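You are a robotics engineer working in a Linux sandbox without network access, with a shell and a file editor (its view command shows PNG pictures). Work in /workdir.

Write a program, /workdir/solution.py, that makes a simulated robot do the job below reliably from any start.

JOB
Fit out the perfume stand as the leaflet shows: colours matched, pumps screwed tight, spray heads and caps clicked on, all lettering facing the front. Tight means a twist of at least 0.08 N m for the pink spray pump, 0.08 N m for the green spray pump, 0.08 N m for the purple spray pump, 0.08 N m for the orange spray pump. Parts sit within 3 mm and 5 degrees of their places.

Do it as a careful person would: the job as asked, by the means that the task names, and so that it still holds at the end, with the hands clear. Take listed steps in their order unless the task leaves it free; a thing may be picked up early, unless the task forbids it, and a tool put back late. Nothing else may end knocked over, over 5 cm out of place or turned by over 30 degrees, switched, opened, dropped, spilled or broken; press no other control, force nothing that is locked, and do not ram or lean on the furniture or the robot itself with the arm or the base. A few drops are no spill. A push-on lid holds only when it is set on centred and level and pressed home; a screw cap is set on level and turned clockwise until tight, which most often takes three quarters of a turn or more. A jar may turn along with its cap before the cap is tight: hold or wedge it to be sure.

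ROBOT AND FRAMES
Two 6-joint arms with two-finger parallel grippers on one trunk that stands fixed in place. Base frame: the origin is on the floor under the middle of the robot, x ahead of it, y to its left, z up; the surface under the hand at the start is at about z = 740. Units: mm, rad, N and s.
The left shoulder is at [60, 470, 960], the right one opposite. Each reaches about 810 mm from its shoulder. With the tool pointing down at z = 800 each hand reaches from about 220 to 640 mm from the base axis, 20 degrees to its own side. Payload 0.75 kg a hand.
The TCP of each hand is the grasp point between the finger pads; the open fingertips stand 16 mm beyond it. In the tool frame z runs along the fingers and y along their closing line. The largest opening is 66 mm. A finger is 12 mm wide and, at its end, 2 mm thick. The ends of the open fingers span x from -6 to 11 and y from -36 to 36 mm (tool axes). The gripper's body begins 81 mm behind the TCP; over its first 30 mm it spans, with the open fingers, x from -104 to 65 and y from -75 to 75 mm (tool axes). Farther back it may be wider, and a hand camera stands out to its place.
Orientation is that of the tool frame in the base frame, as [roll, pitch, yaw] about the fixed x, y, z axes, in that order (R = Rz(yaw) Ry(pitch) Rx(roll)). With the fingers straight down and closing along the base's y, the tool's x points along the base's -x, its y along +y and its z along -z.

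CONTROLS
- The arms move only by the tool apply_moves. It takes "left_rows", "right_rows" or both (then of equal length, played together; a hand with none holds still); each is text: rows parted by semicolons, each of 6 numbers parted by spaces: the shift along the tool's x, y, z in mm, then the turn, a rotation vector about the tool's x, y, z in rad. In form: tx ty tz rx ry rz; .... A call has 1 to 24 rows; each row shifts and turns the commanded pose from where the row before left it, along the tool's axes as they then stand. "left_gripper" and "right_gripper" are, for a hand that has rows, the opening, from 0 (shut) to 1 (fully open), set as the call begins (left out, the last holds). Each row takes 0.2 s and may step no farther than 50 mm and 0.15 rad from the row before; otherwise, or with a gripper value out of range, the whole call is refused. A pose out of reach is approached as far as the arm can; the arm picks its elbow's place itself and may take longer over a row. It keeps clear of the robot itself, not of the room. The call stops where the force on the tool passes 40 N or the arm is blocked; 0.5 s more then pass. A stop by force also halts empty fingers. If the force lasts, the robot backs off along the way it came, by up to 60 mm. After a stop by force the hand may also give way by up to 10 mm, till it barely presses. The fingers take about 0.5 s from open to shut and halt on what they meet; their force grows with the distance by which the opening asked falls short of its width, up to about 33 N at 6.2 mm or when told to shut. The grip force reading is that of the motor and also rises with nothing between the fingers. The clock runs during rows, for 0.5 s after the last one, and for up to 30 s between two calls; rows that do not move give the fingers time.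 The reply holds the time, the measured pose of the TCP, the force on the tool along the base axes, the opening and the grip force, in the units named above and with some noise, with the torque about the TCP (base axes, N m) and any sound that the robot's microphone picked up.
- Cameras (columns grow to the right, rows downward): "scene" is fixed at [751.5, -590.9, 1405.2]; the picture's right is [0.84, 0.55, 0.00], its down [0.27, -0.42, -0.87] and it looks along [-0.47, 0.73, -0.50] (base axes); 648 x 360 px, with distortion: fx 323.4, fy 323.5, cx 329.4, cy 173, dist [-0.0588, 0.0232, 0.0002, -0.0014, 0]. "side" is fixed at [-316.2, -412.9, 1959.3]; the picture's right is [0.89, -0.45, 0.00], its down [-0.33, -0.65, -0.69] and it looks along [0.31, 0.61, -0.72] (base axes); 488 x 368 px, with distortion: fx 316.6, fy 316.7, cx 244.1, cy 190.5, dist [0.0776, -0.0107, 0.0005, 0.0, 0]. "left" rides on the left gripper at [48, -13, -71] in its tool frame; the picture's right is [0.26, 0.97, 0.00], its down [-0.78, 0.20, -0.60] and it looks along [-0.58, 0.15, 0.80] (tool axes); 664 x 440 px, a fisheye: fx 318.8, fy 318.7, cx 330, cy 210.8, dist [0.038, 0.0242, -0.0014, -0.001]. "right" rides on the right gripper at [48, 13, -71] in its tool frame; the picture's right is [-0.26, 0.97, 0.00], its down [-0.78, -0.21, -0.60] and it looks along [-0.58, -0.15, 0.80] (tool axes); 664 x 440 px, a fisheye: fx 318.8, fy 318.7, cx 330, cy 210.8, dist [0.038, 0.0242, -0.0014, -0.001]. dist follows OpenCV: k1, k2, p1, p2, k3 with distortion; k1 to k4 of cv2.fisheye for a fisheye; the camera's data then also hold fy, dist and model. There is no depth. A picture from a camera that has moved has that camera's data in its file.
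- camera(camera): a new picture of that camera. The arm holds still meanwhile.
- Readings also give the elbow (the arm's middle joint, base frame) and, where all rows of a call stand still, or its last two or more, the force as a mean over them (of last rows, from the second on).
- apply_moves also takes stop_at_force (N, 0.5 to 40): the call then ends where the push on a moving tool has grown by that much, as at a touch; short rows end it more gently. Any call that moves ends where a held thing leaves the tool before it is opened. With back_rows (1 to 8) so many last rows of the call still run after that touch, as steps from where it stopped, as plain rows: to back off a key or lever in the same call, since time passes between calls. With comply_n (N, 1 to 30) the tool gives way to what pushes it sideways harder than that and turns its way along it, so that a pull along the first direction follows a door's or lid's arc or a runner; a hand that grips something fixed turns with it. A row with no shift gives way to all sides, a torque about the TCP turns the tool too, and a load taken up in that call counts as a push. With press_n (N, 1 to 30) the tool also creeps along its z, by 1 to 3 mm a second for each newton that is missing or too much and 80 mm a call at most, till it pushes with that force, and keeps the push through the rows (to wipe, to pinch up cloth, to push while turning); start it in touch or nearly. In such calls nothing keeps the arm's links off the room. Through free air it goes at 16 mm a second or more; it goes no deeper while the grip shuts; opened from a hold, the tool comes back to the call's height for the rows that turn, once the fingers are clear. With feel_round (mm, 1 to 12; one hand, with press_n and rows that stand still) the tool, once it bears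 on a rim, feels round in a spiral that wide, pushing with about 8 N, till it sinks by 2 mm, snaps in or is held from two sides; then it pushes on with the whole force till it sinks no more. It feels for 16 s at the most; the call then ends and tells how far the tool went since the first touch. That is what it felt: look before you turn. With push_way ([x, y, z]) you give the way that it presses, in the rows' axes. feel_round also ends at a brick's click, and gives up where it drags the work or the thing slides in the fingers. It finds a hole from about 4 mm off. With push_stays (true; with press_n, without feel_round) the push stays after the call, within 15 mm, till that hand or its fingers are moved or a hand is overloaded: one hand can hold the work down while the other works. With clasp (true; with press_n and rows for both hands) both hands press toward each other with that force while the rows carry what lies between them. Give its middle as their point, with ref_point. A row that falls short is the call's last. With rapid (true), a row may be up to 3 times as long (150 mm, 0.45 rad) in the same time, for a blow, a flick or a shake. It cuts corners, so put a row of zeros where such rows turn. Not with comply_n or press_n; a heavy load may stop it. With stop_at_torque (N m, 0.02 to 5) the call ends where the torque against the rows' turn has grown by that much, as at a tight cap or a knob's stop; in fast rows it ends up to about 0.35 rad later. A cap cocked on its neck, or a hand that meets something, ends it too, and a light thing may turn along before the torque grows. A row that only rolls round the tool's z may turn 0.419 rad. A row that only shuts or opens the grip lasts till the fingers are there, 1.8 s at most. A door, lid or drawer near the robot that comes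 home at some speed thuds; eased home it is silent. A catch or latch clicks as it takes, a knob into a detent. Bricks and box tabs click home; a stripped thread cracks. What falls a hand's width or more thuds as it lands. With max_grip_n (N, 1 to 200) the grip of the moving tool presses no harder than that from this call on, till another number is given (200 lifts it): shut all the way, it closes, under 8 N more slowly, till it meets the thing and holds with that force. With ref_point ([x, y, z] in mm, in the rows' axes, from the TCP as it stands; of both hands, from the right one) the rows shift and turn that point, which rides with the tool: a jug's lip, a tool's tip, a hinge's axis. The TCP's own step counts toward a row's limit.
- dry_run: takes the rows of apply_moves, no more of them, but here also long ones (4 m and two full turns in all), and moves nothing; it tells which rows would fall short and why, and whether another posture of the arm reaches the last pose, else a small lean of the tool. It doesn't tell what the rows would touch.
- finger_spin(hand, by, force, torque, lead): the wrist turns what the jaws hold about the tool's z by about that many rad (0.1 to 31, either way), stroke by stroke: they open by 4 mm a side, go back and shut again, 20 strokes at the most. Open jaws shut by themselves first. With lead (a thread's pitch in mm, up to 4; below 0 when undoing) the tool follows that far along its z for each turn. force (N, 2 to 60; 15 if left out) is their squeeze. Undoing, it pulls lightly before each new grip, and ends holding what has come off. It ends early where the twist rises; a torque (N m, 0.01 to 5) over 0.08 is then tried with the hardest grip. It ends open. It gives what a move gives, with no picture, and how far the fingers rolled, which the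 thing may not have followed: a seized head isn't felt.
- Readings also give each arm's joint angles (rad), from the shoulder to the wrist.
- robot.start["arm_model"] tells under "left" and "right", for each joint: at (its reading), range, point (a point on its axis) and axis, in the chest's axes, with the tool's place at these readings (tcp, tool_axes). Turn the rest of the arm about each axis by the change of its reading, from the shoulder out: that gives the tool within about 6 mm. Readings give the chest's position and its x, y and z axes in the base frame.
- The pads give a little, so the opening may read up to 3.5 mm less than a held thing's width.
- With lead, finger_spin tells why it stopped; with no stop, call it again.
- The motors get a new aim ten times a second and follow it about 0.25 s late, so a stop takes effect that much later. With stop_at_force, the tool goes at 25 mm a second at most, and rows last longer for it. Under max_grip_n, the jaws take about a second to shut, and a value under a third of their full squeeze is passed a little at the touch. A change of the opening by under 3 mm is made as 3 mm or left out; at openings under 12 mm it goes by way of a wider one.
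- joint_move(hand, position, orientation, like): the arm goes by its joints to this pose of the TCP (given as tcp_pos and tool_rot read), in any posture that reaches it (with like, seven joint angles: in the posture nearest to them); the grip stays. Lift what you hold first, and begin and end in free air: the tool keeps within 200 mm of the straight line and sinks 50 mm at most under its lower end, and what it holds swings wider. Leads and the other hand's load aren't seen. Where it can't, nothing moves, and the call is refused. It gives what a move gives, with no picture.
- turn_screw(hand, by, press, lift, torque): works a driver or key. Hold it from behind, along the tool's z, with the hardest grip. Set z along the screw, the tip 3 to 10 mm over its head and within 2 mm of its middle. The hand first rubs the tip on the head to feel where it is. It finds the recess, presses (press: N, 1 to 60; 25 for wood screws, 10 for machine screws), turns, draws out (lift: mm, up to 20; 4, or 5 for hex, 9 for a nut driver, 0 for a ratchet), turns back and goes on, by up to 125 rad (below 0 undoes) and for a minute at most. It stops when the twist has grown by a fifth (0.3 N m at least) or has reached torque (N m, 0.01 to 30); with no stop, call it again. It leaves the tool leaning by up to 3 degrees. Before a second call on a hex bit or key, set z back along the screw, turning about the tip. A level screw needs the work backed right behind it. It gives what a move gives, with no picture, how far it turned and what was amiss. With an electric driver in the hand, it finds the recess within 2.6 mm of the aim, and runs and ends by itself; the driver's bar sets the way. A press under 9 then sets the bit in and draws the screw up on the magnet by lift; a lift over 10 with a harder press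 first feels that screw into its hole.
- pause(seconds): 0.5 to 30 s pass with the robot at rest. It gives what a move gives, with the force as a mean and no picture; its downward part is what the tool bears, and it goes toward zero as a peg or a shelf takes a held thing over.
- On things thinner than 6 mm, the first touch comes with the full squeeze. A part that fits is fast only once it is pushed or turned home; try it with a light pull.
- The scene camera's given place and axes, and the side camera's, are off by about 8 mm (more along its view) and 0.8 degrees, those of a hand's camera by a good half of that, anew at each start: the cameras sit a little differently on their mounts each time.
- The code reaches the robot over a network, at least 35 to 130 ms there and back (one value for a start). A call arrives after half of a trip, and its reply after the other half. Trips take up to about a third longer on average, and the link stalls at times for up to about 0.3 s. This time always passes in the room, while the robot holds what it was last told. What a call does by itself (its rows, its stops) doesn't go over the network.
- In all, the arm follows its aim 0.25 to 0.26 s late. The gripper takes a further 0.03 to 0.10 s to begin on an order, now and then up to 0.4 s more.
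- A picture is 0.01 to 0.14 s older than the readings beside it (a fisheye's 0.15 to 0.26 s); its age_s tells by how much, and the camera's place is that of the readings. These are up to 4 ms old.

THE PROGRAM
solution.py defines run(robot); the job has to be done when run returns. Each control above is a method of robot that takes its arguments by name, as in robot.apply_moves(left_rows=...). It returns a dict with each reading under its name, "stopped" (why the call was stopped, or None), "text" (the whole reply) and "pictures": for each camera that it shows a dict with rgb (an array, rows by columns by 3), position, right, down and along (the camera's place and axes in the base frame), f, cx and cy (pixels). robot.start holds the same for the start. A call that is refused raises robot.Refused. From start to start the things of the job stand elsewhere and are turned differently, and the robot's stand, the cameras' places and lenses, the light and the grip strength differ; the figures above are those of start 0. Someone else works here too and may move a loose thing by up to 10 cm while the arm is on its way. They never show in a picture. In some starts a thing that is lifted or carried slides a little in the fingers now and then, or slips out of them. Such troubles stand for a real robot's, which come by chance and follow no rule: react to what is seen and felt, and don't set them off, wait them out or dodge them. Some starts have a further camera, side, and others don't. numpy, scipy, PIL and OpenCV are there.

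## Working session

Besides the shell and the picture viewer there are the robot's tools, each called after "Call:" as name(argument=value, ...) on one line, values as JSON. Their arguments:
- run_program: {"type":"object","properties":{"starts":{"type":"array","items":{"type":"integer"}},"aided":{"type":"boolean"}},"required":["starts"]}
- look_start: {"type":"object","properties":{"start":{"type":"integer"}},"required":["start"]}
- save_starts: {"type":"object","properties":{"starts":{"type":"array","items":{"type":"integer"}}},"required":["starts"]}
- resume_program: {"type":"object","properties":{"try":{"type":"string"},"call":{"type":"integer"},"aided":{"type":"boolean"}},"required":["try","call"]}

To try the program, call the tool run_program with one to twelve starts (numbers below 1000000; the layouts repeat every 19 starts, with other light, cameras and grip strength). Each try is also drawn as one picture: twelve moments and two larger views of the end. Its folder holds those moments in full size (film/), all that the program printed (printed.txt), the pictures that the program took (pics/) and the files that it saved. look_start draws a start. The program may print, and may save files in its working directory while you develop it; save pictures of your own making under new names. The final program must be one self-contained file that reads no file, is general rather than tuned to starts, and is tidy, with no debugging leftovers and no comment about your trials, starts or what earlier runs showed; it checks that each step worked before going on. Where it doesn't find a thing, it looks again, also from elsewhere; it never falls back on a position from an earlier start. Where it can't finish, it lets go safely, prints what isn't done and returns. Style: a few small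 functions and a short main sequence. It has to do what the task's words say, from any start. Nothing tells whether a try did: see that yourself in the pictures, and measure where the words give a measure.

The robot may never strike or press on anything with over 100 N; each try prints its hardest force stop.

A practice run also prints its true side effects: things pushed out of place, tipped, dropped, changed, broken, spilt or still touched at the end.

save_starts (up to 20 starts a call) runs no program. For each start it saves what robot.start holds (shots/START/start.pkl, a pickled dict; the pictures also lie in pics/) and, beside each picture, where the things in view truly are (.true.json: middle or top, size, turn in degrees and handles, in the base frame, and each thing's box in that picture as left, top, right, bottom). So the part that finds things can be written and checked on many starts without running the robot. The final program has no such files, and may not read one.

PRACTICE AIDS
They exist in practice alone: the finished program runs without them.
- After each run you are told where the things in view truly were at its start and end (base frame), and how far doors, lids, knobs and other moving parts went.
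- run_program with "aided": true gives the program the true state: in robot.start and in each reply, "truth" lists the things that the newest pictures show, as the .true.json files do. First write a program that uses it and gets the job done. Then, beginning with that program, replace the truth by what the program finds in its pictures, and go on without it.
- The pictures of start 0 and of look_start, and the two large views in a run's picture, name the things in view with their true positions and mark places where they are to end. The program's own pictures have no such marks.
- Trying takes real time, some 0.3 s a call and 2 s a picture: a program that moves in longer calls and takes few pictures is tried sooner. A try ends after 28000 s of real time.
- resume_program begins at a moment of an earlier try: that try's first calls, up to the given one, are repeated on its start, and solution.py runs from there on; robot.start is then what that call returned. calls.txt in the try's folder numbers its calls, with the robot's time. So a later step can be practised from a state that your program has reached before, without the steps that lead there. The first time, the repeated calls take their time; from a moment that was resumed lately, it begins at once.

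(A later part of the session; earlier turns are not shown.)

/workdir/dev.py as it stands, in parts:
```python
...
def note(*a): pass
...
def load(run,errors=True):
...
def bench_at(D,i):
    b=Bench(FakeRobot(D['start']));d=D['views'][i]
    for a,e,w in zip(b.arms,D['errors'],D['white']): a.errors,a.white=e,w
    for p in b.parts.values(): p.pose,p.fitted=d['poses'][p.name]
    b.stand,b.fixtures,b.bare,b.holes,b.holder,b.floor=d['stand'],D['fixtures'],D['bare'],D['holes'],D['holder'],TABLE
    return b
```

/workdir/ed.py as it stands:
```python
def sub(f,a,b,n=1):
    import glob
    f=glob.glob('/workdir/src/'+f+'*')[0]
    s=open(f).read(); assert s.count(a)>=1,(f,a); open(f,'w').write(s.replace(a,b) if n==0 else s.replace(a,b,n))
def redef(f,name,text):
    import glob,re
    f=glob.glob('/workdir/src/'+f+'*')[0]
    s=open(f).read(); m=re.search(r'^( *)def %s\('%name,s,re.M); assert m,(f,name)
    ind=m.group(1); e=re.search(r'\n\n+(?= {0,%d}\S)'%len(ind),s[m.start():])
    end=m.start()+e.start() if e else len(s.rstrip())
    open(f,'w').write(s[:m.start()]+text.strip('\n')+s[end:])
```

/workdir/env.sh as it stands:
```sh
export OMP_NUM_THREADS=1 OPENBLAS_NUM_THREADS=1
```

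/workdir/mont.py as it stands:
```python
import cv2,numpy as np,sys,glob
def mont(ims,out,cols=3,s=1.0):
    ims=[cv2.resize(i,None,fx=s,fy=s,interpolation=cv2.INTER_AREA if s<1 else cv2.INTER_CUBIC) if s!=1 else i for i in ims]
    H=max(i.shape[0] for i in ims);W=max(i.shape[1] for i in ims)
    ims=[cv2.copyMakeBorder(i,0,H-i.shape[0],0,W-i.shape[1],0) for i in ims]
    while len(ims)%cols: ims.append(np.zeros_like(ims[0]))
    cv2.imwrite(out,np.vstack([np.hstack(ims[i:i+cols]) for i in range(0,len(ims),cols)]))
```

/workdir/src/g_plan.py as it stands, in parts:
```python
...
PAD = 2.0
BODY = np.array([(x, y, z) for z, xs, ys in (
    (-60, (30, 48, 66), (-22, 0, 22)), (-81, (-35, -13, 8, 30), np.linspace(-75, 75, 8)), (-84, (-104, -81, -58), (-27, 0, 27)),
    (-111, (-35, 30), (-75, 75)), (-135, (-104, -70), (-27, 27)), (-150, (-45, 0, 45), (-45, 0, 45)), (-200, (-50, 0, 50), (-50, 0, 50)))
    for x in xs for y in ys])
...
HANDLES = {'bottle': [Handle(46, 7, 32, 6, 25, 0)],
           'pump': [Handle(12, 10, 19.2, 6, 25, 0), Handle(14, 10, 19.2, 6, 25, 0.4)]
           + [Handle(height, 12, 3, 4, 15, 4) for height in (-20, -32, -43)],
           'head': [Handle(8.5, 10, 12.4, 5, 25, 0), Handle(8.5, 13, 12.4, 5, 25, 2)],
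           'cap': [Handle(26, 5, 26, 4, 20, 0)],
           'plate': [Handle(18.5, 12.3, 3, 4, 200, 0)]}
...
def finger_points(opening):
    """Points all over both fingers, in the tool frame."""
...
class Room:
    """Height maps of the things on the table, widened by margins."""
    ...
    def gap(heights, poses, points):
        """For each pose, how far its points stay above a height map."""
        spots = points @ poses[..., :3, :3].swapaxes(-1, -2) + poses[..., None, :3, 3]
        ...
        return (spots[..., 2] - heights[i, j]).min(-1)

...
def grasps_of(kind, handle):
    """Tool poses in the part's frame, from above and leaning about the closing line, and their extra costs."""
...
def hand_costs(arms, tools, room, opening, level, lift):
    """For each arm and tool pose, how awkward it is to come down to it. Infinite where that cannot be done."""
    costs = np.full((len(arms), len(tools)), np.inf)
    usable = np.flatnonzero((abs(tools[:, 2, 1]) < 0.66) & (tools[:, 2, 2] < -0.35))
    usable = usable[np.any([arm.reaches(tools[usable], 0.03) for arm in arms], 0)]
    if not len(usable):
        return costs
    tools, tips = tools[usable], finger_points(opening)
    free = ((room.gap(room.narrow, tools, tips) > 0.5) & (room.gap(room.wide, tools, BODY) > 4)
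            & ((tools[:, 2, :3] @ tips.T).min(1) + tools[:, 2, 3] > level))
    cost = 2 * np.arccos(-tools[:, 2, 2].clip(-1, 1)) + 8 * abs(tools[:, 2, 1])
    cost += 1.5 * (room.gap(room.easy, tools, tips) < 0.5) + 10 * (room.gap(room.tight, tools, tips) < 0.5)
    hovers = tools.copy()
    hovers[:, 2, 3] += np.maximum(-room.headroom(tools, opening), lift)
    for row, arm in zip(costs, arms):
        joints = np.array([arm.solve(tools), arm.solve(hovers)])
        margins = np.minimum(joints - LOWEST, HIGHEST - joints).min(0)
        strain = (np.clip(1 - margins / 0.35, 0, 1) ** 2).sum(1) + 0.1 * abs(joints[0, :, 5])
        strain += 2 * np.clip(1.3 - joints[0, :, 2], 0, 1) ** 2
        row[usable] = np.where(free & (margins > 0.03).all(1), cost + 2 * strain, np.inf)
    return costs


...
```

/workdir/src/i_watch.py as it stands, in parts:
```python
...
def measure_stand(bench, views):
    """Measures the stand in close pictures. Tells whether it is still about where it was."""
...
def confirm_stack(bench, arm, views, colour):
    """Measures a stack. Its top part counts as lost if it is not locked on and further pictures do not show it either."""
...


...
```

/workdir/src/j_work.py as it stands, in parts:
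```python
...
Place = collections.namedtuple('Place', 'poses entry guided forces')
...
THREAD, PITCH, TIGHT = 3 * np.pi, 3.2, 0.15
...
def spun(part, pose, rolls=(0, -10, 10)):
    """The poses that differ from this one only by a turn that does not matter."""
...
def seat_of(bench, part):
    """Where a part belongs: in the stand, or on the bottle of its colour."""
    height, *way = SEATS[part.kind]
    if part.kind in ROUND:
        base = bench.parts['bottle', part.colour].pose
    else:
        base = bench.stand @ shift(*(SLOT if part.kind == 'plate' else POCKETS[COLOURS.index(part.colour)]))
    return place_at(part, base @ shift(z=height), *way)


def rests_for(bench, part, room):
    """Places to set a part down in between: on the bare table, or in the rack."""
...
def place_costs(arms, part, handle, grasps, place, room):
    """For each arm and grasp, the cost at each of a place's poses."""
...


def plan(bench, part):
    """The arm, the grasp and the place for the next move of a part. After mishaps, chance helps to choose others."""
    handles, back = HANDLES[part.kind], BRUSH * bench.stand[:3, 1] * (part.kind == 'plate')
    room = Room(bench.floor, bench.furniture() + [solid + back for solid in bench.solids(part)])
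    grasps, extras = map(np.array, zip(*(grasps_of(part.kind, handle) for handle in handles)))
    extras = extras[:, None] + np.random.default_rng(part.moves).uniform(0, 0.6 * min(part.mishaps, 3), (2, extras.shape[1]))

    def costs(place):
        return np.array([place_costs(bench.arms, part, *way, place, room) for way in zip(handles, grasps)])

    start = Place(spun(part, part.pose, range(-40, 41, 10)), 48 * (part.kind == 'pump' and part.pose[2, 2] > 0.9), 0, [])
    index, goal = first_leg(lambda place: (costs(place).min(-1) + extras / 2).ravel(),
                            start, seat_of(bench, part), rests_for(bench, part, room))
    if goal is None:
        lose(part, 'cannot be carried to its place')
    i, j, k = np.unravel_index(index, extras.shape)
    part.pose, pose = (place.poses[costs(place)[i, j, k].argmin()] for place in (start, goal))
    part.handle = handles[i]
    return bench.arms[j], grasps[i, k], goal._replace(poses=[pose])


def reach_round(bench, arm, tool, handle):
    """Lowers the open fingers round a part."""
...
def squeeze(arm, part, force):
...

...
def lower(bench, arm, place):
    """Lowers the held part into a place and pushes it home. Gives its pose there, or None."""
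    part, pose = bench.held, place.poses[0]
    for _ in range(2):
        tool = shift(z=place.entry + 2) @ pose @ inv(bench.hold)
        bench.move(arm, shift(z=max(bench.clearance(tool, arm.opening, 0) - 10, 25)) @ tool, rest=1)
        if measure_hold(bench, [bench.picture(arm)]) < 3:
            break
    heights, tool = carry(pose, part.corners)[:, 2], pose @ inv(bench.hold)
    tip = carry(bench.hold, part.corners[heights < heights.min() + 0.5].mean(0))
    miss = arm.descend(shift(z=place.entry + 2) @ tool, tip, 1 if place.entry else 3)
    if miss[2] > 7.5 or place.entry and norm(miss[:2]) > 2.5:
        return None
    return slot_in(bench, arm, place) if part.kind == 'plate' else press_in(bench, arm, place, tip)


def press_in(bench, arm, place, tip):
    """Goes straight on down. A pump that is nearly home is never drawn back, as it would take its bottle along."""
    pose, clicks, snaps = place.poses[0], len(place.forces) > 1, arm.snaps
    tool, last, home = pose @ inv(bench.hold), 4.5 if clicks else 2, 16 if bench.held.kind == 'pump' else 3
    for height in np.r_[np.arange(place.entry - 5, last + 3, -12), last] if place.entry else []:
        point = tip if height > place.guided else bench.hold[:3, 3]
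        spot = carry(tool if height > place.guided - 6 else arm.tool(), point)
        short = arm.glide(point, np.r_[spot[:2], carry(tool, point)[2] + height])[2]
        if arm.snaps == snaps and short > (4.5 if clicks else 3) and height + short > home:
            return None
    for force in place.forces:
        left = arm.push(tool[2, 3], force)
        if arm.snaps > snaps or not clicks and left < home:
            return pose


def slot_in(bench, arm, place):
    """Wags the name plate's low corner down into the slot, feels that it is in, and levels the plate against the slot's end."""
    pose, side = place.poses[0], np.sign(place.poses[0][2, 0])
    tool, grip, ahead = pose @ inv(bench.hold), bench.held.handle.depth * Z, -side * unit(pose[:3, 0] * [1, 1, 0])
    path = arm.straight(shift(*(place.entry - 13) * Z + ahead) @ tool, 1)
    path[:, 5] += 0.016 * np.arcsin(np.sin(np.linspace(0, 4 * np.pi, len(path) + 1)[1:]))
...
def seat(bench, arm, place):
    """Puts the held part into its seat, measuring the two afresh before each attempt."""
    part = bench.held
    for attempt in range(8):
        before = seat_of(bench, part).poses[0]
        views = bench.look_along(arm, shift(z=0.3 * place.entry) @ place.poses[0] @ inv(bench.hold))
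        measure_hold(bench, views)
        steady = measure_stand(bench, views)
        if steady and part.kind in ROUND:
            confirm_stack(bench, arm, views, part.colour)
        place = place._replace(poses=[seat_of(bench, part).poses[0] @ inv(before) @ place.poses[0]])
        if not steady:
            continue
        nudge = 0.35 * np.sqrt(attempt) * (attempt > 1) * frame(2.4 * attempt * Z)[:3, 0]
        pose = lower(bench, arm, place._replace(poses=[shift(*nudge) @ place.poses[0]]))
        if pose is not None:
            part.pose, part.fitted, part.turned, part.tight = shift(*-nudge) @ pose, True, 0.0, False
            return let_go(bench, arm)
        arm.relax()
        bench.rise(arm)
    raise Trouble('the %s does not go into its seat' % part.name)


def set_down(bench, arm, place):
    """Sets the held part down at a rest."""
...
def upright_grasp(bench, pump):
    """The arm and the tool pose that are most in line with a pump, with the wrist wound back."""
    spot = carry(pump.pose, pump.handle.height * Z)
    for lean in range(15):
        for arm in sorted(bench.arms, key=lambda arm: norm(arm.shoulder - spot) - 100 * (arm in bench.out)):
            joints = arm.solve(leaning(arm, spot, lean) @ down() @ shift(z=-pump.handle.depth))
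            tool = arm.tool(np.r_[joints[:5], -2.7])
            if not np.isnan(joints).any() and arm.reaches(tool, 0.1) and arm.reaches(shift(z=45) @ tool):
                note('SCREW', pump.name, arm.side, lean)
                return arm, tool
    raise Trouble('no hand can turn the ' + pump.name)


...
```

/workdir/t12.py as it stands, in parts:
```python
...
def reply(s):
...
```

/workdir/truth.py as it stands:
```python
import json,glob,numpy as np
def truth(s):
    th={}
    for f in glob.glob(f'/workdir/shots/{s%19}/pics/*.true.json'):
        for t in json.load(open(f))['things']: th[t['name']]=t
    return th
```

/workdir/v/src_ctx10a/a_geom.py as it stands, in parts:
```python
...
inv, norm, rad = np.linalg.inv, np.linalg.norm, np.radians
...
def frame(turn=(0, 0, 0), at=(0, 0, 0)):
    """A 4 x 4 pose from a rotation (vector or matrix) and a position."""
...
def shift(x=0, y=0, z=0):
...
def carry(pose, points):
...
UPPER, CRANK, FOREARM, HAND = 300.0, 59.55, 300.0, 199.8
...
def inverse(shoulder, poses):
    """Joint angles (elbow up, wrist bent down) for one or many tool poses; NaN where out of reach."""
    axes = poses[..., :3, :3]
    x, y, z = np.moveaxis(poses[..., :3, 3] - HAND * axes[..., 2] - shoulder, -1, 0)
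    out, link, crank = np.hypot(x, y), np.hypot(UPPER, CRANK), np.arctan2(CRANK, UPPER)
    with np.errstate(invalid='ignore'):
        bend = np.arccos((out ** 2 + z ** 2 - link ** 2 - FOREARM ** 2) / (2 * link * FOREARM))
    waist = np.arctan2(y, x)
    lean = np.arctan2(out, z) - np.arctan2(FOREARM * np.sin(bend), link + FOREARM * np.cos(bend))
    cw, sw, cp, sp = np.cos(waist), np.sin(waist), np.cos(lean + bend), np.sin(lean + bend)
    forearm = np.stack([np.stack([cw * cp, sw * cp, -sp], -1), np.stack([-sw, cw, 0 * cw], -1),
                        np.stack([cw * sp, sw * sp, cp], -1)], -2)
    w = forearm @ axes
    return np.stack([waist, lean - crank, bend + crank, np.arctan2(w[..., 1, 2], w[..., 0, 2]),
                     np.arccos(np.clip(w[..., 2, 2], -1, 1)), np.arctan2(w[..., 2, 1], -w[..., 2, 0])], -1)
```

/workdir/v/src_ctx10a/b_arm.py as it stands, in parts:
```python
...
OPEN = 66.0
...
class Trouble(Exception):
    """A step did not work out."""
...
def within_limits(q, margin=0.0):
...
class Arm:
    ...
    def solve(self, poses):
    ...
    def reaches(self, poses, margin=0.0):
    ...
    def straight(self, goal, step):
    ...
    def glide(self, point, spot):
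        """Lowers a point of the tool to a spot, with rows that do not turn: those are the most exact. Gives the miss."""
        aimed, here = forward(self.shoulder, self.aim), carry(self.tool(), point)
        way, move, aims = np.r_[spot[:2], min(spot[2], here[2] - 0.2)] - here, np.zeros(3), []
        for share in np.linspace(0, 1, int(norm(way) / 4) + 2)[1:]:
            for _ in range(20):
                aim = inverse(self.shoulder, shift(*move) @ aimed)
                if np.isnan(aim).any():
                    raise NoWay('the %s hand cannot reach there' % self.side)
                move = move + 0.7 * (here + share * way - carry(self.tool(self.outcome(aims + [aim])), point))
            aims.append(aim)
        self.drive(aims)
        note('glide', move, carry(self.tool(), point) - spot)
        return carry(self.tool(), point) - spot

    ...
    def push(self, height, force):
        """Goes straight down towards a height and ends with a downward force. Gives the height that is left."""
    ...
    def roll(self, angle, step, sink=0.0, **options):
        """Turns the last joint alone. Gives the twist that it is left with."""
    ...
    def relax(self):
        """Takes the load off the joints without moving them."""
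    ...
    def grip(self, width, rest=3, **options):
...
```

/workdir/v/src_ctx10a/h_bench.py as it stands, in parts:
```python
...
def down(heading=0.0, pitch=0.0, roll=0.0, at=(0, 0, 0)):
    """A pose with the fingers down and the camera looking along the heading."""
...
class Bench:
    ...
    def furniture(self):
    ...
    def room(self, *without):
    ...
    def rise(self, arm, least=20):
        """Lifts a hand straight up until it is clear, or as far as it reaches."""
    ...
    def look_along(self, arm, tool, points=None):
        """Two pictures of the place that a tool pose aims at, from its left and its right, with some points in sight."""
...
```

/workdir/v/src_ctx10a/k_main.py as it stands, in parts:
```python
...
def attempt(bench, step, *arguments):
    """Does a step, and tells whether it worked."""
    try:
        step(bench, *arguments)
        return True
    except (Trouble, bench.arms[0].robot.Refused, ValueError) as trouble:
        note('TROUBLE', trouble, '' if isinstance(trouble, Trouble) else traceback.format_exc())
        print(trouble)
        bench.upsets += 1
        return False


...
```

```bash
cd /workdir && . ./env.sh && cat > t70.py <<'E'
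import dev
from dev import *
dev.note=lambda *a: print(' ',*a,end='')
run,col=sys.argv[1:3]
D=pickle.load(open(f'runs/{run}/dev.pkl','rb'))
for i in map(int,sys.argv[3:]):
    b=bench_at(D,i);p=b.parts['pump',col];room=b.room(p)
    print('\nview',i,'pose',p.pose[:3,3],p.pose[:3,2])
    t=time.time();P0=p.pose
    arm,g,pl=plan(b,p);print(arm.side,p.handle.height,'to',pl.poses[0][:3,3],pl.poses[0][:3,2],round(time.time()-t,1));p.pose=P0
    h=HANDLES['pump'][0];G,ex=grasps_of('pump',h)
    cs=place_costs(b.arms,p,h,G,seat_of(b,p),room).min(-1)
    for tag,pose in (('now',P0),('goal',pl.poses[0])):
        poses=np.array(spun(p,pose));tips=finger_points(h.width+2*h.spare)
        c=place_costs(b.arms,p,h,G,Place(list(poses),0,0,[]),room).min(-1)
        for j,k in zip(*np.nonzero(np.isfinite(cs))):
            T=poses[0]@G[k]
            if T[2,2]<-.5 and b.arms[j].reaches(T,-.1):
                q=b.arms[j].solve(T);qh=b.arms[j].solve(shift(z=50)@T)
                print('  ',tag,j,k,'seat %.1f pick %.1f'%(cs[j,k],c[j,k]),'lean %.0f'%np.degrees(np.arccos(-T[2,2])),'gap %.1f body %.1f lev %.1f'%(room.gap(room.narrow,T,tips),room.gap(room.wide,T,BODY),carry(T,tips)[:,2].min()-carry(poses[0],p.body)[:,2].min()),q,qh[4].round(2))
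E
timeout 300 python t70.py 022_start105 purple 91 95 99 102 106 109 112
```

```text
view 91 pose [ 361.82 -104.95  751.75] [ 0.36  0.92 -0.16]
  plan 18.9right 12 to [ 554.21 -387.29  752.46] [-0.49  0.85 -0.18] 2.1
   now 0 11 seat 1.6 pick inf lean 59 gap 1.1 body -35.5 lev 1.8 [-0.81  1.14  1.05 -1.33  0.96  1.91] 0.97
   now 0 13 seat 1.9 pick inf lean 49 gap 0.9 body -19.3 lev 1.6 [-0.84  1.1   1.01 -1.07  0.91  1.68] 0.95
   now 0 15 seat 2.2 pick inf lean 39 gap 0.9 body -4.8 lev 1.6 [-0.88  1.1   0.92 -0.79  0.93  1.41] 0.99
   now 0 39 seat 1.7 pick inf lean 59 gap 3.9 body -91.4 lev 4.6 [-0.8   1.14  1.05 -1.33  0.96 -1.22] 0.97
   now 0 41 seat 2.2 pick inf lean 49 gap 3.3 body -60.2 lev 4.1 [-0.84  1.1   1.01 -1.07  0.91 -1.45] 0.94
   now 0 43 seat 2.6 pick inf lean 39 gap 3.0 body -29.3 lev 3.7 [-0.88  1.1   0.93 -0.79  0.93 -1.72] 0.98
   goal 1 13 seat 2.0 pick inf lean 51 gap 1.2 body -9.9 lev 1.2 [ 0.51  0.87  1.53 -1.03  1.09  2.26] 1.13
   goal 1 15 seat 2.3 pick 1.8 lean 41 gap 1.2 body 6.5 lev 1.2 [ 0.46  0.81  1.55 -0.86  0.98  2.1 ] 1.04
   goal 1 41 seat 2.1 pick inf lean 51 gap 3.8 body -27.1 lev 3.8 [ 0.52  0.88  1.53 -1.02  1.09 -0.88] 1.13
   goal 1 43 seat 2.5 pick inf lean 41 gap 3.4 body -2.5 lev 3.4 [ 0.46  0.82  1.55 -0.86  0.98 -1.03] 1.04

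view 95 pose [ 555.71 -388.25  751.36] [-0.49  0.85 -0.18]
  plan 18.4right 12 to [ 554.21 -387.29  752.46] [-0.49  0.85 -0.18] 2.1
   now 1 13 seat 2.0 pick inf lean 50 gap 0.2 body -10.4 lev 1.3 [ 0.51  0.87  1.53 -1.02  1.08  2.25] 1.13
   now 1 15 seat 2.3 pick inf lean 40 gap 0.2 body 6.0 lev 1.3 [ 0.45  0.81  1.54 -0.86  0.97  2.09] 1.04
   now 1 41 seat 2.1 pick inf lean 50 gap 2.7 body -27.3 lev 3.8 [ 0.51  0.88  1.53 -1.02  1.08 -0.88] 1.13
   now 1 43 seat 2.5 pick inf lean 40 gap 2.4 body -2.7 lev 3.5 [ 0.46  0.82  1.54 -0.86  0.97 -1.04] 1.04
   goal 1 13 seat 2.0 pick inf lean 51 gap 1.2 body -9.9 lev 1.2 [ 0.51  0.87  1.53 -1.03  1.09  2.26] 1.13
   goal 1 15 seat 2.3 pick 1.8 lean 41 gap 1.2 body 6.5 lev 1.2 [ 0.46  0.81  1.55 -0.86  0.98  2.1 ] 1.04
   goal 1 41 seat 2.1 pick inf lean 51 gap 3.8 body -27.1 lev 3.8 [ 0.52  0.88  1.53 -1.02  1.09 -0.88] 1.13
   goal 1 43 seat 2.5 pick inf lean 41 gap 3.4 body -2.5 lev 3.4 [ 0.46  0.82  1.55 -0.86  0.98 -1.03] 1.04

view 99 pose [ 552.14 -388.19  749.07] [-0.5   0.85 -0.18]
  plan 19.6right 12 to [ 557.29 -384.21  752.46] [-0.85  0.49 -0.18] 2.1
   now 1 13 seat 2.0 pick inf lean 51 gap -2.2 body -13.4 lev 1.2 [ 0.51  0.87  1.55 -1.04  1.08  2.27] 1.12
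   now 1 15 seat 2.3 pick inf lean 41 gap -2.2 body 3.1 lev 1.2 [ 0.46  0.81  1.56 -0.87  0.97  2.11] 1.03
   now 1 41 seat 2.1 pick inf lean 51 gap 0.4 body -30.6 lev 3.8 [ 0.52  0.88  1.55 -1.04  1.08 -0.86] 1.12
   now 1 43 seat 2.5 pick inf lean 41 gap -0.0 body -6.0 lev 3.4 [ 0.46  0.82  1.56 -0.88  0.97 -1.02] 1.03
   goal 1 13 seat 2.0 pick inf lean 51 gap 1.2 body -9.9 lev 1.2 [ 0.45  0.71  1.92 -1.63  0.71  2.44] 0.71
   goal 1 15 seat 2.3 pick 1.8 lean 41 gap 1.2 body 6.5 lev 1.2 [ 0.4   0.67  1.87 -1.32  0.57  2.1 ] 0.61
   goal 1 41 seat 2.1 pick inf lean 51 gap 3.8 body -73.1 lev 3.8 [ 0.46  0.72  1.92 -1.63  0.72 -0.68] 0.71
   goal 1 43 seat 2.5 pick inf lean 41 gap 3.4 body -48.5 lev 3.4 [ 0.41  0.67  1.88 -1.33  0.57 -1.02] 0.61

view 102 pose [ 555.38 -386.78  750.81] [-0.85  0.49 -0.19]
  plan 18.9right 12 to [ 557.29 -384.21  752.46] [-0.85  0.49 -0.18] 2.1
   now 1 13 seat 2.0 pick inf lean 51 gap -0.6 body -12.8 lev 1.1 [ 0.45  0.72  1.93 -1.66  0.72  2.48] 0.71
   now 1 15 seat 2.3 pick inf lean 41 gap -0.6 body 3.7 lev 1.1 [ 0.4   0.67  1.89 -1.37  0.57  2.15] 0.6
   now 1 41 seat 2.1 pick inf lean 51 gap 2.0 body -76.4 lev 3.6 [ 0.46  0.72  1.94 -1.67  0.72 -0.65] 0.72
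   now 1 43 seat 2.5 pick inf lean 41 gap 1.6 body -51.8 lev 3.2 [ 0.41  0.67  1.9  -1.38  0.57 -0.97] 0.6
   goal 1 13 seat 2.0 pick inf lean 51 gap 1.2 body -9.9 lev 1.2 [ 0.45  0.71  1.92 -1.63  0.71  2.44] 0.71
   goal 1 15 seat 2.3 pick 1.8 lean 41 gap 1.2 body 6.5 lev 1.2 [ 0.4   0.67  1.87 -1.32  0.57  2.1 ] 0.61
   goal 1 41 seat 2.1 pick inf lean 51 gap 3.8 body -73.1 lev 3.8 [ 0.46  0.72  1.92 -1.63  0.72 -0.68] 0.71
   goal 1 43 seat 2.5 pick inf lean 41 gap 3.4 body -48.5 lev 3.4 [ 0.41  0.67  1.88 -1.33  0.57 -1.02] 0.61

view 106 pose [ 561.03 -383.71  752.11] [-0.85  0.49 -0.21]
  plan 18.4right 12 to [ 609.21 -272.71  752.46] [-0.49 -0.85 -0.18] 2.1
   now 1 13 seat 2.0 pick inf lean 52 gap 0.4 body -13.9 lev 0.8 [ 0.46  0.73  1.91 -1.66  0.74  2.48] 0.73
   now 1 15 seat 2.3 pick inf lean 42 gap 0.4 body 2.6 lev 0.7 [ 0.41  0.68  1.87 -1.38  0.59  2.16] 0.62
   now 1 41 seat 2.1 pick inf lean 52 gap 3.1 body -78.5 lev 3.4 [ 0.46  0.74  1.91 -1.67  0.75 -0.65] 0.74
   now 1 43 seat 2.5 pick inf lean 42 gap 2.6 body -54.0 lev 3.0 [ 0.41  0.69  1.87 -1.39  0.59 -0.96] 0.62
   goal 1 13 seat 2.0 pick inf lean 51 gap 1.2 body -9.9 lev 1.2 [ 0.09  0.86  1.56  1.48  0.69 -2.14] 0.71
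   goal 1 15 seat 2.3 pick 1.8 lean 41 gap 1.2 body 6.5 lev 1.2 [ 0.13  0.83  1.5   1.11  0.63 -1.77] 0.68
   goal 1 41 seat 2.1 pick inf lean 51 gap 3.8 body -27.1 lev 3.8 [0.09 0.86 1.56 1.49 0.69 0.99] 0.71
   goal 1 43 seat 2.5 pick inf lean 41 gap 3.4 body -2.5 lev 3.4 [0.13 0.83 1.5  1.12 0.63 1.36] 0.68

view 109 pose [ 612.22 -272.31  751.27] [-0.5  -0.85 -0.18]
  plan 18.3right 12 to [ 609.21 -272.71  752.46] [-0.49 -0.85 -0.18] 2.1
   now 1 13 seat 2.0 pick inf lean 50 gap 0.1 body -10.7 lev 1.3 [ 0.09  0.86  1.55  1.48  0.68 -2.13] 0.7
   now 1 15 seat 2.3 pick inf lean 40 gap 0.1 body 5.7 lev 1.3 [ 0.14  0.84  1.48  1.1   0.62 -1.75] 0.67
   now 1 41 seat 2.1 pick inf lean 50 gap 2.6 body -27.7 lev 3.8 [0.09 0.87 1.55 1.48 0.68 1.  ] 0.7
   now 1 43 seat 2.5 pick inf lean 40 gap 2.2 body -3.1 lev 3.4 [0.13 0.84 1.49 1.11 0.62 1.38] 0.67
   goal 1 13 seat 2.0 pick inf lean 51 gap 1.2 body -9.9 lev 1.2 [ 0.09  0.86  1.56  1.48  0.69 -2.14] 0.71
   goal 1 15 seat 2.3 pick 1.8 lean 41 gap 1.2 body 6.5 lev 1.2 [ 0.13  0.83  1.5   1.11  0.63 -1.77] 0.68
   goal 1 41 seat 2.1 pick inf lean 51 gap 3.8 body -27.1 lev 3.8 [0.09 0.86 1.56 1.49 0.69 0.99] 0.71
   goal 1 43 seat 2.5 pick inf lean 41 gap 3.4 body -2.5 lev 3.4 [0.13 0.83 1.5  1.12 0.63 1.36] 0.68

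view 112 pose [ 610.36 -273.77  751.7 ] [-0.5  -0.85 -0.17]
  plan 7.2right 12 to [303.56  26.37 812.18] [0. 0. 1.] 0.3
   now 1 11 seat 1.7 pick inf lean 60 gap 0.9 body -25.7 lev 1.6 [ 0.06  0.91  1.59  1.73  0.81 -2.4 ] 0.8
   now 1 13 seat 2.0 pick inf lean 50 gap 0.6 body -9.4 lev 1.4 [ 0.09  0.86  1.56  1.46  0.68 -2.12] 0.7
   now 1 15 seat 2.3 pick 1.7 lean 40 gap 0.7 body 7.1 lev 1.4 [ 0.14  0.83  1.49  1.09  0.62 -1.73] 0.67
   now 1 39 seat 1.7 pick inf lean 60 gap 3.7 body -49.9 lev 4.5 [0.05 0.92 1.59 1.74 0.81 0.73] 0.81
   now 1 41 seat 2.1 pick inf lean 50 gap 3.1 body -25.9 lev 3.9 [0.09 0.86 1.56 1.47 0.68 1.01] 0.7
   now 1 43 seat 2.5 pick inf lean 40 gap 2.8 body -1.3 lev 3.5 [0.13 0.83 1.5  1.1  0.62 1.39] 0.67
   goal 0 0 seat 0.0 pick 0.0 lean 0 gap 11.0 body 79.6 lev 6.2 [-1.06  0.68  1.31 -0.02  1.18  0.27] 1.31
   goal 0 1 seat 0.2 pick 0.2 lean 5 gap 11.0 body 77.4 lev 6.2 [-1.07  0.74  1.2   0.01  1.31  0.25] 1.44
   goal 0 2 seat 0.2 pick 0.2 lean 5 gap 10.7 body 77.1 lev 5.9 [-1.05  0.62  1.41 -0.05  1.05  0.3 ] 1.18
   goal 0 3 seat 0.6 pick 0.6 lean 10 gap 11.0 body 79.2 lev 6.2 [-1.08  0.81  1.08  0.03  1.45  0.24] 1.58
   goal 0 4 seat 0.4 pick 0.4 lean 10 gap 10.4 body 73.8 lev 5.6 [-1.03  0.57  1.51 -0.09  0.92  0.34] 1.05
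   goal 0 5 seat 0.8 pick 0.8 lean 15 gap 11.0 body 80.5 lev 6.2 [-1.09  0.88  0.94  0.06  1.59  0.23] 1.72
   goal 0 6 seat 0.5 pick 0.5 lean 15 gap 10.2 body 75.6 lev 5.4 [-1.02  0.53  1.6  -0.15  0.8   0.39] 0.93
   goal 0 7 seat 0.9 pick 0.9 lean 20 gap 11.1 body 81.2 lev 6.3 [-1.1   0.98  0.78  0.08  1.75  0.23] 1.88
   goal 0 8 seat 0.7 pick 0.7 lean 20 gap 10.0 body 72.9 lev 5.2 [-1.01  0.49  1.68 -0.23  0.67  0.47] 0.8
   goal 0 10 seat 1.3 pick 1.3 lean 30 gap 9.8 body 76.2 lev 5.0 [-0.98  0.44  1.84 -0.53  0.45  0.77] 0.57
   goal 0 12 seat 1.7 pick 1.7 lean 40 gap 9.8 body 67.6 lev 5.0 [-0.95  0.43  1.97 -1.25  0.32  1.51] 0.39
   goal 0 14 seat 2.2 pick 2.2 lean 50 gap 10.0 body 66.7 lev 5.2 [-0.92  0.44  2.07 -2.05  0.42  2.32] 0.38
   goal 0 16 seat 2.6 pick 2.6 lean 60 gap 10.4 body 50.9 lev 5.6 [-0.89  0.49  2.14 -2.38  0.66  2.68] 0.56
   goal 0 27 seat 0.0 pick 0.0 lean 0 gap 11.0 body 79.6 lev 6.2 [-1.06  0.66  1.33 -0.02  1.17 -2.87] 1.3
   goal 0 28 seat 0.2 pick 0.2 lean 5 gap 11.0 body 76.3 lev 6.2 [-1.04  0.61  1.44 -0.05  1.04 -2.84] 1.17
   goal 0 29 seat 0.2 pick 0.2 lean 5 gap 10.7 body 82.7 lev 5.9 [-1.07  0.72  1.23  0.01  1.3  -2.89] 1.43
   goal 0 30 seat 0.6 pick 0.6 lean 10 gap 11.0 body 76.1 lev 6.2 [-1.03  0.56  1.53 -0.1   0.91 -2.8 ] 1.04
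   goal 0 31 seat 0.4 pick 0.4 lean 10 gap 10.4 body 81.3 lev 5.6 [-1.08  0.79  1.11  0.03  1.44 -2.9 ] 1.56
   goal 0 32 seat 0.8 pick 0.8 lean 15 gap 11.0 body 73.3 lev 6.2 [-1.02  0.52  1.62 -0.15  0.79 -2.75] 0.92
   goal 0 33 seat 0.5 pick 0.5 lean 15 gap 10.2 body 77.8 lev 5.4 [-1.09  0.87  0.97  0.06  1.58 -2.91] 1.71
   goal 0 34 seat 0.9 pick 0.9 lean 20 gap 11.1 body 69.9 lev 6.3 [-1.    0.49  1.7  -0.23  0.66 -2.66] 0.8
   goal 0 35 seat 0.7 pick 0.7 lean 20 gap 10.0 body 73.9 lev 5.2 [-1.1   0.95  0.82  0.08  1.73 -2.91] 1.86
   goal 0 36 seat 1.3 pick 1.3 lean 30 gap 11.4 body 71.7 lev 6.6 [-0.97  0.44  1.85 -0.54  0.44 -2.35] 0.56
   goal 0 38 seat 1.6 pick 1.6 lean 40 gap 11.9 body 74.0 lev 7.1 [-0.94  0.43  1.98 -1.29  0.32 -1.59] 0.39
   goal 0 40 seat 1.9 pick 1.9 lean 50 gap 12.5 body 50.3 lev 7.7 [-0.91  0.45  2.08 -2.07  0.43 -0.79] 0.39
   goal 0 42 seat 2.2 pick 2.2 lean 60 gap 13.3 body 26.5 lev 8.5 [-0.88  0.5   2.15 -2.39  0.67 -0.45] 0.57
   goal 1 0 seat 0.5 pick 0.5 lean 0 gap 11.0 body 79.6 lev 6.2 [1.1  0.84 1.01 0.04 1.31 2.49] 1.43
   goal 1 1 seat 0.8 pick 0.8 lean 5 gap 11.0 body 77.4 lev 6.2 [1.08 0.78 1.12 0.1  1.18 2.45] 1.31
   goal 1 2 seat 0.3 pick 0.3 lean 5 gap 10.7 body 77.1 lev 5.9 [ 1.12  0.91  0.87 -0.01  1.44  2.52] 1.57
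   goal 1 3 seat 0.8 pick 0.8 lean 10 gap 11.0 body 79.2 lev 6.2 [1.06 0.73 1.22 0.16 1.06 2.39] 1.19
   goal 1 4 seat 0.4 pick 0.4 lean 10 gap 10.4 body 73.8 lev 5.6 [ 1.14  1.    0.71 -0.06  1.59  2.53] 1.73
   goal 1 5 seat 0.9 pick 0.9 lean 15 gap 11.0 body 80.5 lev 6.2 [1.04 0.69 1.31 0.25 0.96 2.32] 1.08
   goal 1 6 seat 0.6 pick 0.6 lean 15 gap 10.2 body 75.6 lev 5.4 [ 1.16  1.13  0.47 -0.11  1.78  2.53] nan
   goal 1 7 seat 1.1 pick 1.1 lean 20 gap 11.1 body 81.2 lev 6.3 [1.02 0.66 1.4  0.35 0.85 2.23] 0.97
   goal 1 9 seat 1.4 pick 1.4 lean 30 gap 11.4 body 80.9 lev 6.6 [0.97 0.61 1.54 0.62 0.69 1.96] 0.8
   goal 1 11 seat 1.7 pick 1.7 lean 40 gap 11.9 body 74.7 lev 7.1 [0.93 0.59 1.66 1.01 0.61 1.56] 0.68
   goal 1 13 seat 2.0 pick 2.0 lean 50 gap 12.5 body 49.2 lev 7.7 [0.88 0.61 1.74 1.44 0.64 1.13] 0.67
   goal 1 15 seat 2.3 pick 2.2 lean 60 gap 13.3 body 18.2 lev 8.5 [0.85 0.65 1.8  1.76 0.76 0.8 ] 0.75
   goal 1 27 seat 0.5 pick 0.5 lean 0 gap 11.0 body 79.6 lev 6.2 [ 1.11  0.85  0.98  0.04  1.32 -0.65] 1.45
   goal 1 28 seat 0.8 pick 0.8 lean 5 gap 11.0 body 76.3 lev 6.2 [ 1.13  0.93  0.84 -0.01  1.46 -0.62] 1.59
   goal 1 29 seat 0.3 pick 0.3 lean 5 gap 10.7 body 82.7 lev 5.9 [ 1.09  0.79  1.1   0.1   1.19 -0.69] 1.32
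   goal 1 30 seat 0.8 pick 0.8 lean 10 gap 11.0 body 76.1 lev 6.2 [ 1.14  1.02  0.67 -0.06  1.61 -0.61] 1.76
   goal 1 31 seat 0.4 pick 0.4 lean 10 gap 10.4 body 81.3 lev 5.6 [ 1.07  0.74  1.2   0.16  1.08 -0.74] 1.2
   goal 1 32 seat 0.9 pick 0.9 lean 15 gap 11.0 body 73.3 lev 6.2 [ 1.16  1.17  0.38 -0.11  1.82 -0.61] nan
   goal 1 33 seat 0.6 pick 0.6 lean 15 gap 10.2 body 77.8 lev 5.4 [ 1.04  0.7   1.3   0.24  0.97 -0.81] 1.09
   goal 1 35 seat 0.7 pick 0.7 lean 20 gap 10.0 body 73.9 lev 5.2 [ 1.02  0.66  1.38  0.34  0.86 -0.9 ] 0.98
   goal 1 37 seat 1.2 pick 1.2 lean 30 gap 9.8 body 82.1 lev 5.0 [ 0.98  0.61  1.53  0.61  0.7  -1.17] 0.8
   goal 1 39 seat 1.7 pick 1.7 lean 40 gap 9.8 body 83.3 lev 5.0 [ 0.93  0.6   1.65  1.    0.61 -1.56] 0.69
   goal 1 41 seat 2.1 pick 2.1 lean 50 gap 10.0 body 67.1 lev 5.2 [ 0.89  0.61  1.74  1.42  0.63 -1.99] 0.67
   goal 1 43 seat 2.5 pick 2.5 lean 60 gap 10.4 body 50.9 lev 5.6 [ 0.85  0.65  1.8   1.75  0.75 -2.33] 0.75
```

```bash
cd /workdir && . ./env.sh && awk '/TRANSFER orange bottle/{f=1} /TRANSFER pink pump/{f=0} f' runs/022_start104/trace.txt | grep -v " lead " | cut -c1-150 | awk '{ $2="";$3=""; print }' | sed 's/  */ /g' | head -120
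```

```text
c194 TRANSFER orange bottle left lean [30.05 30. ] True [471.93 -25.48 749.43]
c198 locate orange bottle [ 0.18 -0.98 -0.86] [ 0.07 -0.02 -0.08] 1.60
c201 glide [ -5.34 2.43 -12.02] [ 0.98 -0.55 0.07]
c202 glide [-2.1 0.97 -8.11] [ 0.03 -0.22 0.26]
c203 grip 31.30 24.00
c208 hold orange bottle [-0.48 0.27 0.25] [0.72 1.14 0.05] [0.64] 369 31.30
c208 stand [ 0.02 -1.21 0.2 ] [-0.02 0.02 -0.02] 0.89 88
c210 hold orange bottle [-0.43 -0.02 -0.1 ] [0.34 1.59 0.26] [0.78] 189 31.30
c212 glide [-5.44 -1.79 -8.51] [ 1.27 -0.4 0.65]
c213 glide [-2.1 1.44 -9.33] [-0.73 0.86 -2.48]
c214 glide [4.05 0.06 1.81] [-0.14 -0.23 -1.98]
c215 glide [ 0.75 -0.36 -4.27] [ 0.58 -0.28 3.52]
c221 hold orange bottle [ 0.31 -0.03 -0.26] [-0. -0.8 0.11] [0.72] 400 31.30
c221 stand [ 0.04 0.1 -0.1 ] [-0.01 -0. -0.08] 0.99 80
c223 hold orange bottle [-0.47 0.02 0.41] [0.28 0.84 0.33] [0.71] 183 31.30
c225 glide [ 3.98 -0.73 -0.64] [-0.2 -1.33 4.18]
c226 glide [ -2.01 3.77 -16.41] [ 2.39 -0.58 0.74]
c227 glide [-2.66 -1.73 10.44] [1.41 0.36 0.35]
c228 glide [ -2.49 -0.08 -15.54] [ 0.29 -0.05 2.7 ]
c229 glide [ 4.33 -0.04 -13.14] [ 0.51 -2.34 15.23]
c235 hold orange bottle [ 0.79 0.13 -1.46] [1.45 3.82 0.19] [0.71] 408 31.50
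c235 stand [ 0.3 -0.11 0.31] [-0.01 0. -0.33] 0.94 66
c237 hold orange bottle [ 0.27 -0.13 -0.04] [0.31 0.22 0.01] [0.79] 183 31.50
c239 glide [ -2.62 4.05 -13.34] [ 1.03 -0.68 -0.68]
c240 glide [-3.87 -0.12 -7.45] [ 0.02 0.26 -0.8 ]
c241 glide [ 3.04 -0.08 -3.38] [0.42 0.46 3.92]
c247 hold orange bottle [-0.36 0.18 0.01] [-0.31 0.3 0.04] [0.74] 407 31.50
c247 stand [-0.62 0.64 0.32] [-0.01 0. 0.45] 0.89 74
c249 hold orange bottle [ 0.31 0. -0.04] [-0.2 -0.11 0.16] [0.76] 184 31.50
c251 glide [ -2.9 4.22 -14.09] [-0.63 0.05 -1.19]
c252 glide [-0.26 0.93 -7.55] [0.28 0.13 1.53]
c253 glide [-2.44 -1.74 -2.04] [-0.2 -0.46 -0.06]
c254 glide [ 3.99 -0.09 -2.5 ] [-0.21 0.35 2.76]
c255 glide [ -2.26 2.47 -20.09] [ 0.46 -4.86 15.42]
c261 hold orange bottle [-0.54 0.14 -0.81] [0.62 6.15 0.04] [0.76] 405 31.70
c261 stand [ 0.65 0.03 -0.2 ] [-0. -0. -0.32] 0.93 74
c263 hold orange bottle [ 0.07 -0.09 -0.12] [ 0.27 -0.39 -0.32] [0.63] 183 31.70
c265 glide [ -5.25 2.35 -13.92] [ 1.48 -0.71 0.45]
c266 glide [-2.23 1.65 -8.53] [-0.07 -0.69 -0.24]
c267 glide [ 3.6 -0.17 -2.6 ] [0.4 0.39 3.07]
c273 hold orange bottle [-0.08 0.09 0.11] [-0.38 -0.11 0.5 ] [0.66] 383 31.50
c273 stand [-0.29 -0.47 -0.16] [-0.02 0.01 0.26] 0.97 70
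c275 hold orange bottle [ 0.43 -0.19 -0.12] [ 0.08 -0.66 -0.3 ] [0.63] 181 31.50
c277 glide [ 3.14 0.65 -7.47] [ 0.43 -0.79 0.56]
c278 glide [ -3.29 3.79 -13. ] [-1.65 0.19 -1.08]
c279 glide [ 3.39 -1.5 3.56] [0.5 0.5 0.19]
c280 glide [-1.1 -3.02 -6.23] [ 0.87 -1.52 5.28]
c286 hold orange bottle [-0.26 0.04 -0.01] [-0.38 1.78 0.21] [0.66] 374 31.50
c286 stand [-0.48 0.08 -0.44] [0. 0.02 0.1 ] 1.00 59
c288 hold orange bottle [-0.01 -0.1 -0.02] [ 0.04 -0.04 -0. ] [0.61] 179 31.50
c290 glide [ -4. 3.78 -14.02] [ 1.59 -1.35 0.51]
c291 glide [-2.35 2.3 -8.61] [-1. 0.98 -1.11]
c292 glide [ 1.06 -3.83 3.62] [ 0.92 1.43 -1.28]
c293 glide [-0.02 -1.91 -4.91] [ 0.67 -0.33 4.32]
c299 hold orange bottle [-0.1 0.05 0.04] [0.09 0.48 0.32] [0.65] 370 31.50
c299 stand [0.13 0.16 0.55] [-0.02 0.01 0.05] 0.98 63
c301 hold orange bottle [ 0.23 -0.01 -0.08] [-0.15 -0.55 0.08] [0.54 0.46 0.37 0.5 0.44 0.45 0.27 0.33 0.19] 177 31.50
c303 glide [ -0.36 5.97 -15.48] [ 1.17 -0.48 0.35]
c304 glide [-4.04 -0.29 -8.45] [ 1.36 -0.37 0.37]
c305 glide [-0.6 -0.15 7.16] [-0.47 1.16 -1.52]
c306 glide [ 2.2 -2.55 -8.42] [1.39 0.12 4.84]
c308 TROUBLE the orange bottle does not go into its seat
c313 hold orange bottle [-0.04 -0.11 0.75] [-0.3 -0.97 0.04] [0.7] 205 31.30
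c315 glide [ -4.36 5.28 -32.16] [-0.03 2.12 -1.18]
c316 glide [ 1.13 -5.68 -3.68] [ 0.53 0.71 -0.96]
c317 push 2 1.37 (-0.80 2.00 5.80) 0
c320 plan 3.50
c320 TRANSFER orange bottle right lean [12.78 15. ] True [471.86 -26.26 749.91]
c325 locate orange bottle [ 0.31 -2.59 -1.43] [0.11 0.1 1.57] 1.40
c328 glide [ -0.72 -5.45 -12.77] [0.33 0.76 1.69]
c329 glide [-1.1 -1.71 -9.64] [ 0.29 -1.07 0.38]
c330 grip 31.30 23.90
c335 hold orange bottle [-1.7 -0.28 1.2 ] [-1.18 -1.08 -0.33] [0.69] 427 31.30
c335 stand [-0.14 0.6 -0.2 ] [ 0.03 0.01 -0.2 ] 0.97 76
c337 hold orange bottle [-0.13 0.02 0.15] [-0.38 0.12 -0.32] [0.64] 213 31.30
c339 glide [ -1.7 -1.28 -12.13] [2.26 1.03 0.81]
c340 glide [-2. -0.71 -4.07] [-0.85 0.62 0.37]
c341 glide [ 2.64 -2.33 -0.48] [-0.72 0.38 0.46]
c342 glide [ -0.05 -1.27 -10.57] [1.06 0.39 0.8 ]
c343 glide [ -2.68 -0.27 -18.85] [-0.18 -0.86 -1.97]
c344 push 3 -0.21 (8.10 11.10 11.90) 0
c348 stack orange bottle [ 0.59 -0.11 0.82] 0.45 0.45 177
c348 plan 24.40
```

```bash
cd /workdir && . ./env.sh && rm -rf v/src_ctx11a && cp -r src v/src_ctx11a && python - <<'E'
from ed import *
sub('a_','''; NaN where out of reach."""''','''. Out of reach, the arm is straight."""''')
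sub('a_','''    with np.errstate(invalid='ignore'):
        bend = np.arccos((out ** 2 + z ** 2 - link ** 2 - FOREARM ** 2) / (2 * link * FOREARM))
''','''    bend = np.arccos(np.clip((out ** 2 + z ** 2 - link ** 2 - FOREARM ** 2) / (2 * link * FOREARM), -1, 1))
''')
sub('b_','if np.isnan(aim).any():','if not within_limits(aim, -0.2):')
sub('j_','if not np.isnan(joints).any() and arm.reaches(tool, 0.1)','if arm.reaches(tool, 0.1)')
sub('k_','bench.arms[0].robot.Refused, ValueError)','bench.arms[0].robot.Refused, ValueError, IndexError, cv2.error)')

# soft margins
sub('g_','''    free = ((room.gap(room.narrow, tools, tips) > 0.5) & (room.gap(room.wide, tools, BODY) > 4)
            & ((tools[:, 2, :3] @ tips.T).min(1) + tools[:, 2, 3] > level))
    cost = 2 * np.arccos(-tools[:, 2, 2].clip(-1, 1)) + 8 * abs(tools[:, 2, 1])
''','''    body = room.gap(room.wide, tools, BODY)
    free = (room.gap(room.narrow, tools, tips) > 0.5) & (body > -2) & ((tools[:, 2, :3] @ tips.T).min(1) + tools[:, 2, 3] > level)
    cost = 2 * np.arccos(-tools[:, 2, 2].clip(-1, 1)) + 8 * abs(tools[:, 2, 1]) + np.maximum(8 - body, 0) / 3
''')
sub('g_','for height in (-20, -32, -43)]','for height in (-14, -28, -41, -46)]')
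sub('j_','room = Room(bench.floor, bench.furniture()','room = Room(bench.floor - 4, bench.furniture()')

sub('j_','''        base = bench.parts['bottle', part.colour].pose
''','''        bottle = bench.parts['bottle', part.colour]
        base = bottle.pose if bottle.fitted else seat_of(bench, bottle).poses[0]
''')
redef('j_','press_in','''
def press_in(bench, arm, place, tip):
    """Goes straight on down. A pump that is nearly home is never drawn back, as it would take its bottle along."""
    pose, clicks, snaps = place.poses[0], len(place.forces) > 1, arm.snaps
    tool, last, home = pose @ inv(bench.hold), 4.5 if clicks else 2, 16 if bench.held.kind == 'pump' else 3
    try:
        for height in np.r_[np.arange(place.entry - 5, last + 3, -12), last] if place.entry else []:
            point = tip if height > place.guided else bench.hold[:3, 3]
            spot = carry(tool if height > place.guided - 6 else arm.tool(), point)
            short = arm.glide(point, np.r_[spot[:2], carry(tool, point)[2] + height])[2]
            if arm.snaps == snaps and short > (4.5 if clicks else 3) and height + short > home:
                return None
        for force in place.forces:
            left = arm.push(tool[2, 3], force)
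            if arm.snaps > snaps or not clicks and left < home:
                return pose
    except Blocked:
        if arm.snaps == snaps:
            raise
        return pose
''')
sub('j_','for attempt in range(8):','for attempt in range(5):')
redef('j_','screw','''
def stroke(arm, pump):
    """Turns a pump on with the hardest grip, following its thread. Gives the angle, and the twist that it ends with."""
    angle = min(THREAD + 0.55 - pump.turned if pump.turned < THREAD else 0.7 * (pump.turned - THREAD), 5.3)
    sink = np.clip(THREAD - pump.turned, 0, angle) * PITCH / 2 / np.pi
    squeeze(arm, pump, 200)
    begun = arm.joints[5]
    try:
        return angle, arm.roll(angle, 0.23 if angle > 2 else 0.1, sink)
    finally:
        share = (arm.joints[5] - begun) / angle
        pump.turned, pump.pose = pump.turned + share * angle, shift(z=-share * sink) @ pump.pose


def screw(bench, pump):
    """Turns a pump clockwise, stroke by stroke, until the fingers slip on it at their hardest grip."""
    arm, tool = upright_grasp(bench, pump)
    grasp = shift(*-pump.pose[:3, 3]) @ tool @ shift(-PAD * (THREAD < pump.turned < THREAD + 1.5))
    views = bench.look_along(arm, tool @ frame(2.7 * Z))
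    if not measure_stand(bench, views):
        raise Trouble('the stand has been moved')
    confirm_stack(bench, arm, views, pump.colour)
    reach_round(bench, arm, shift(*pump.pose[:3, 3]) @ grasp, pump.handle)
    while True:
        angle, twist = stroke(arm, pump)
        tool = shift(*pump.pose[:3, 3]) @ grasp
        note('stroke', np.degrees(pump.turned), twist, arm.opening, arm.tool()[:3, 3] - tool[:3, 3], arm.reply['text'].partition('heard')[2])
        pump.tight = pump.turned > THREAD and twist > TIGHT
        arm.grip(31)
        if pump.turned > THREAD:
            return bench.rise(arm, 45)
        arm.roll(-angle, 0.41)
        if norm(arm.tool()[:3, 3] - tool[:3, 3]) > 1.5:
            bench.rise(arm)
            reach_round(bench, arm, tool, pump.handle)
''')
redef('j_','recover','''
def put_aside(bench, arm):
    """Sets the held part down nearby. If it has slid deep between the fingers, their tips may come down first."""
    part, room, chance = bench.held, bench.room(), np.random.default_rng(bench.upsets)
    rests = rests_for(bench, part, room)
    for slid in (0, 5, 10, 20):
        grasp = inv(shift(z=slid) @ bench.hold)[None]
        options = [(cost + norm(pose[:3, 3] - arm.tool()[:3, 3]) / 200 + (bench.upsets - 1) * chance.uniform(), place._replace(poses=[pose]))
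                   for place in rests
                   for pose, cost in zip(place.poses, place_costs([arm], part, part.handle, grasp, place, room)[0, 0]) if cost < np.inf]
        if options:
            return set_down(bench, arm, min(options, key=lambda option: option[0])[1])
    raise Trouble('there is no place to set the %s down' % part.name)


def recover(bench):
    """Frees the hand after a mishap: it rises clear, and sets down what it still holds."""
    for arm in list(bench.out) if bench.upsets else []:
        part = bench.held
        if part and arm.opening < part.handle.width / 2:
            part.pose, part.last, bench.held = None, arm.tool()[:3, 3], None
        if bench.held is None:
            arm.grip(min(arm.opening + 10, OPEN))
        arm.relax()
        bench.rise(arm, np.clip(920 - arm.tool()[2, 3], 0, 30))
        if bench.held:
            put_aside(bench, arm)
    bench.upsets = 0
''')
E
grep -n "isnan\|nan" src/*.py
```

```text
(no output)
```

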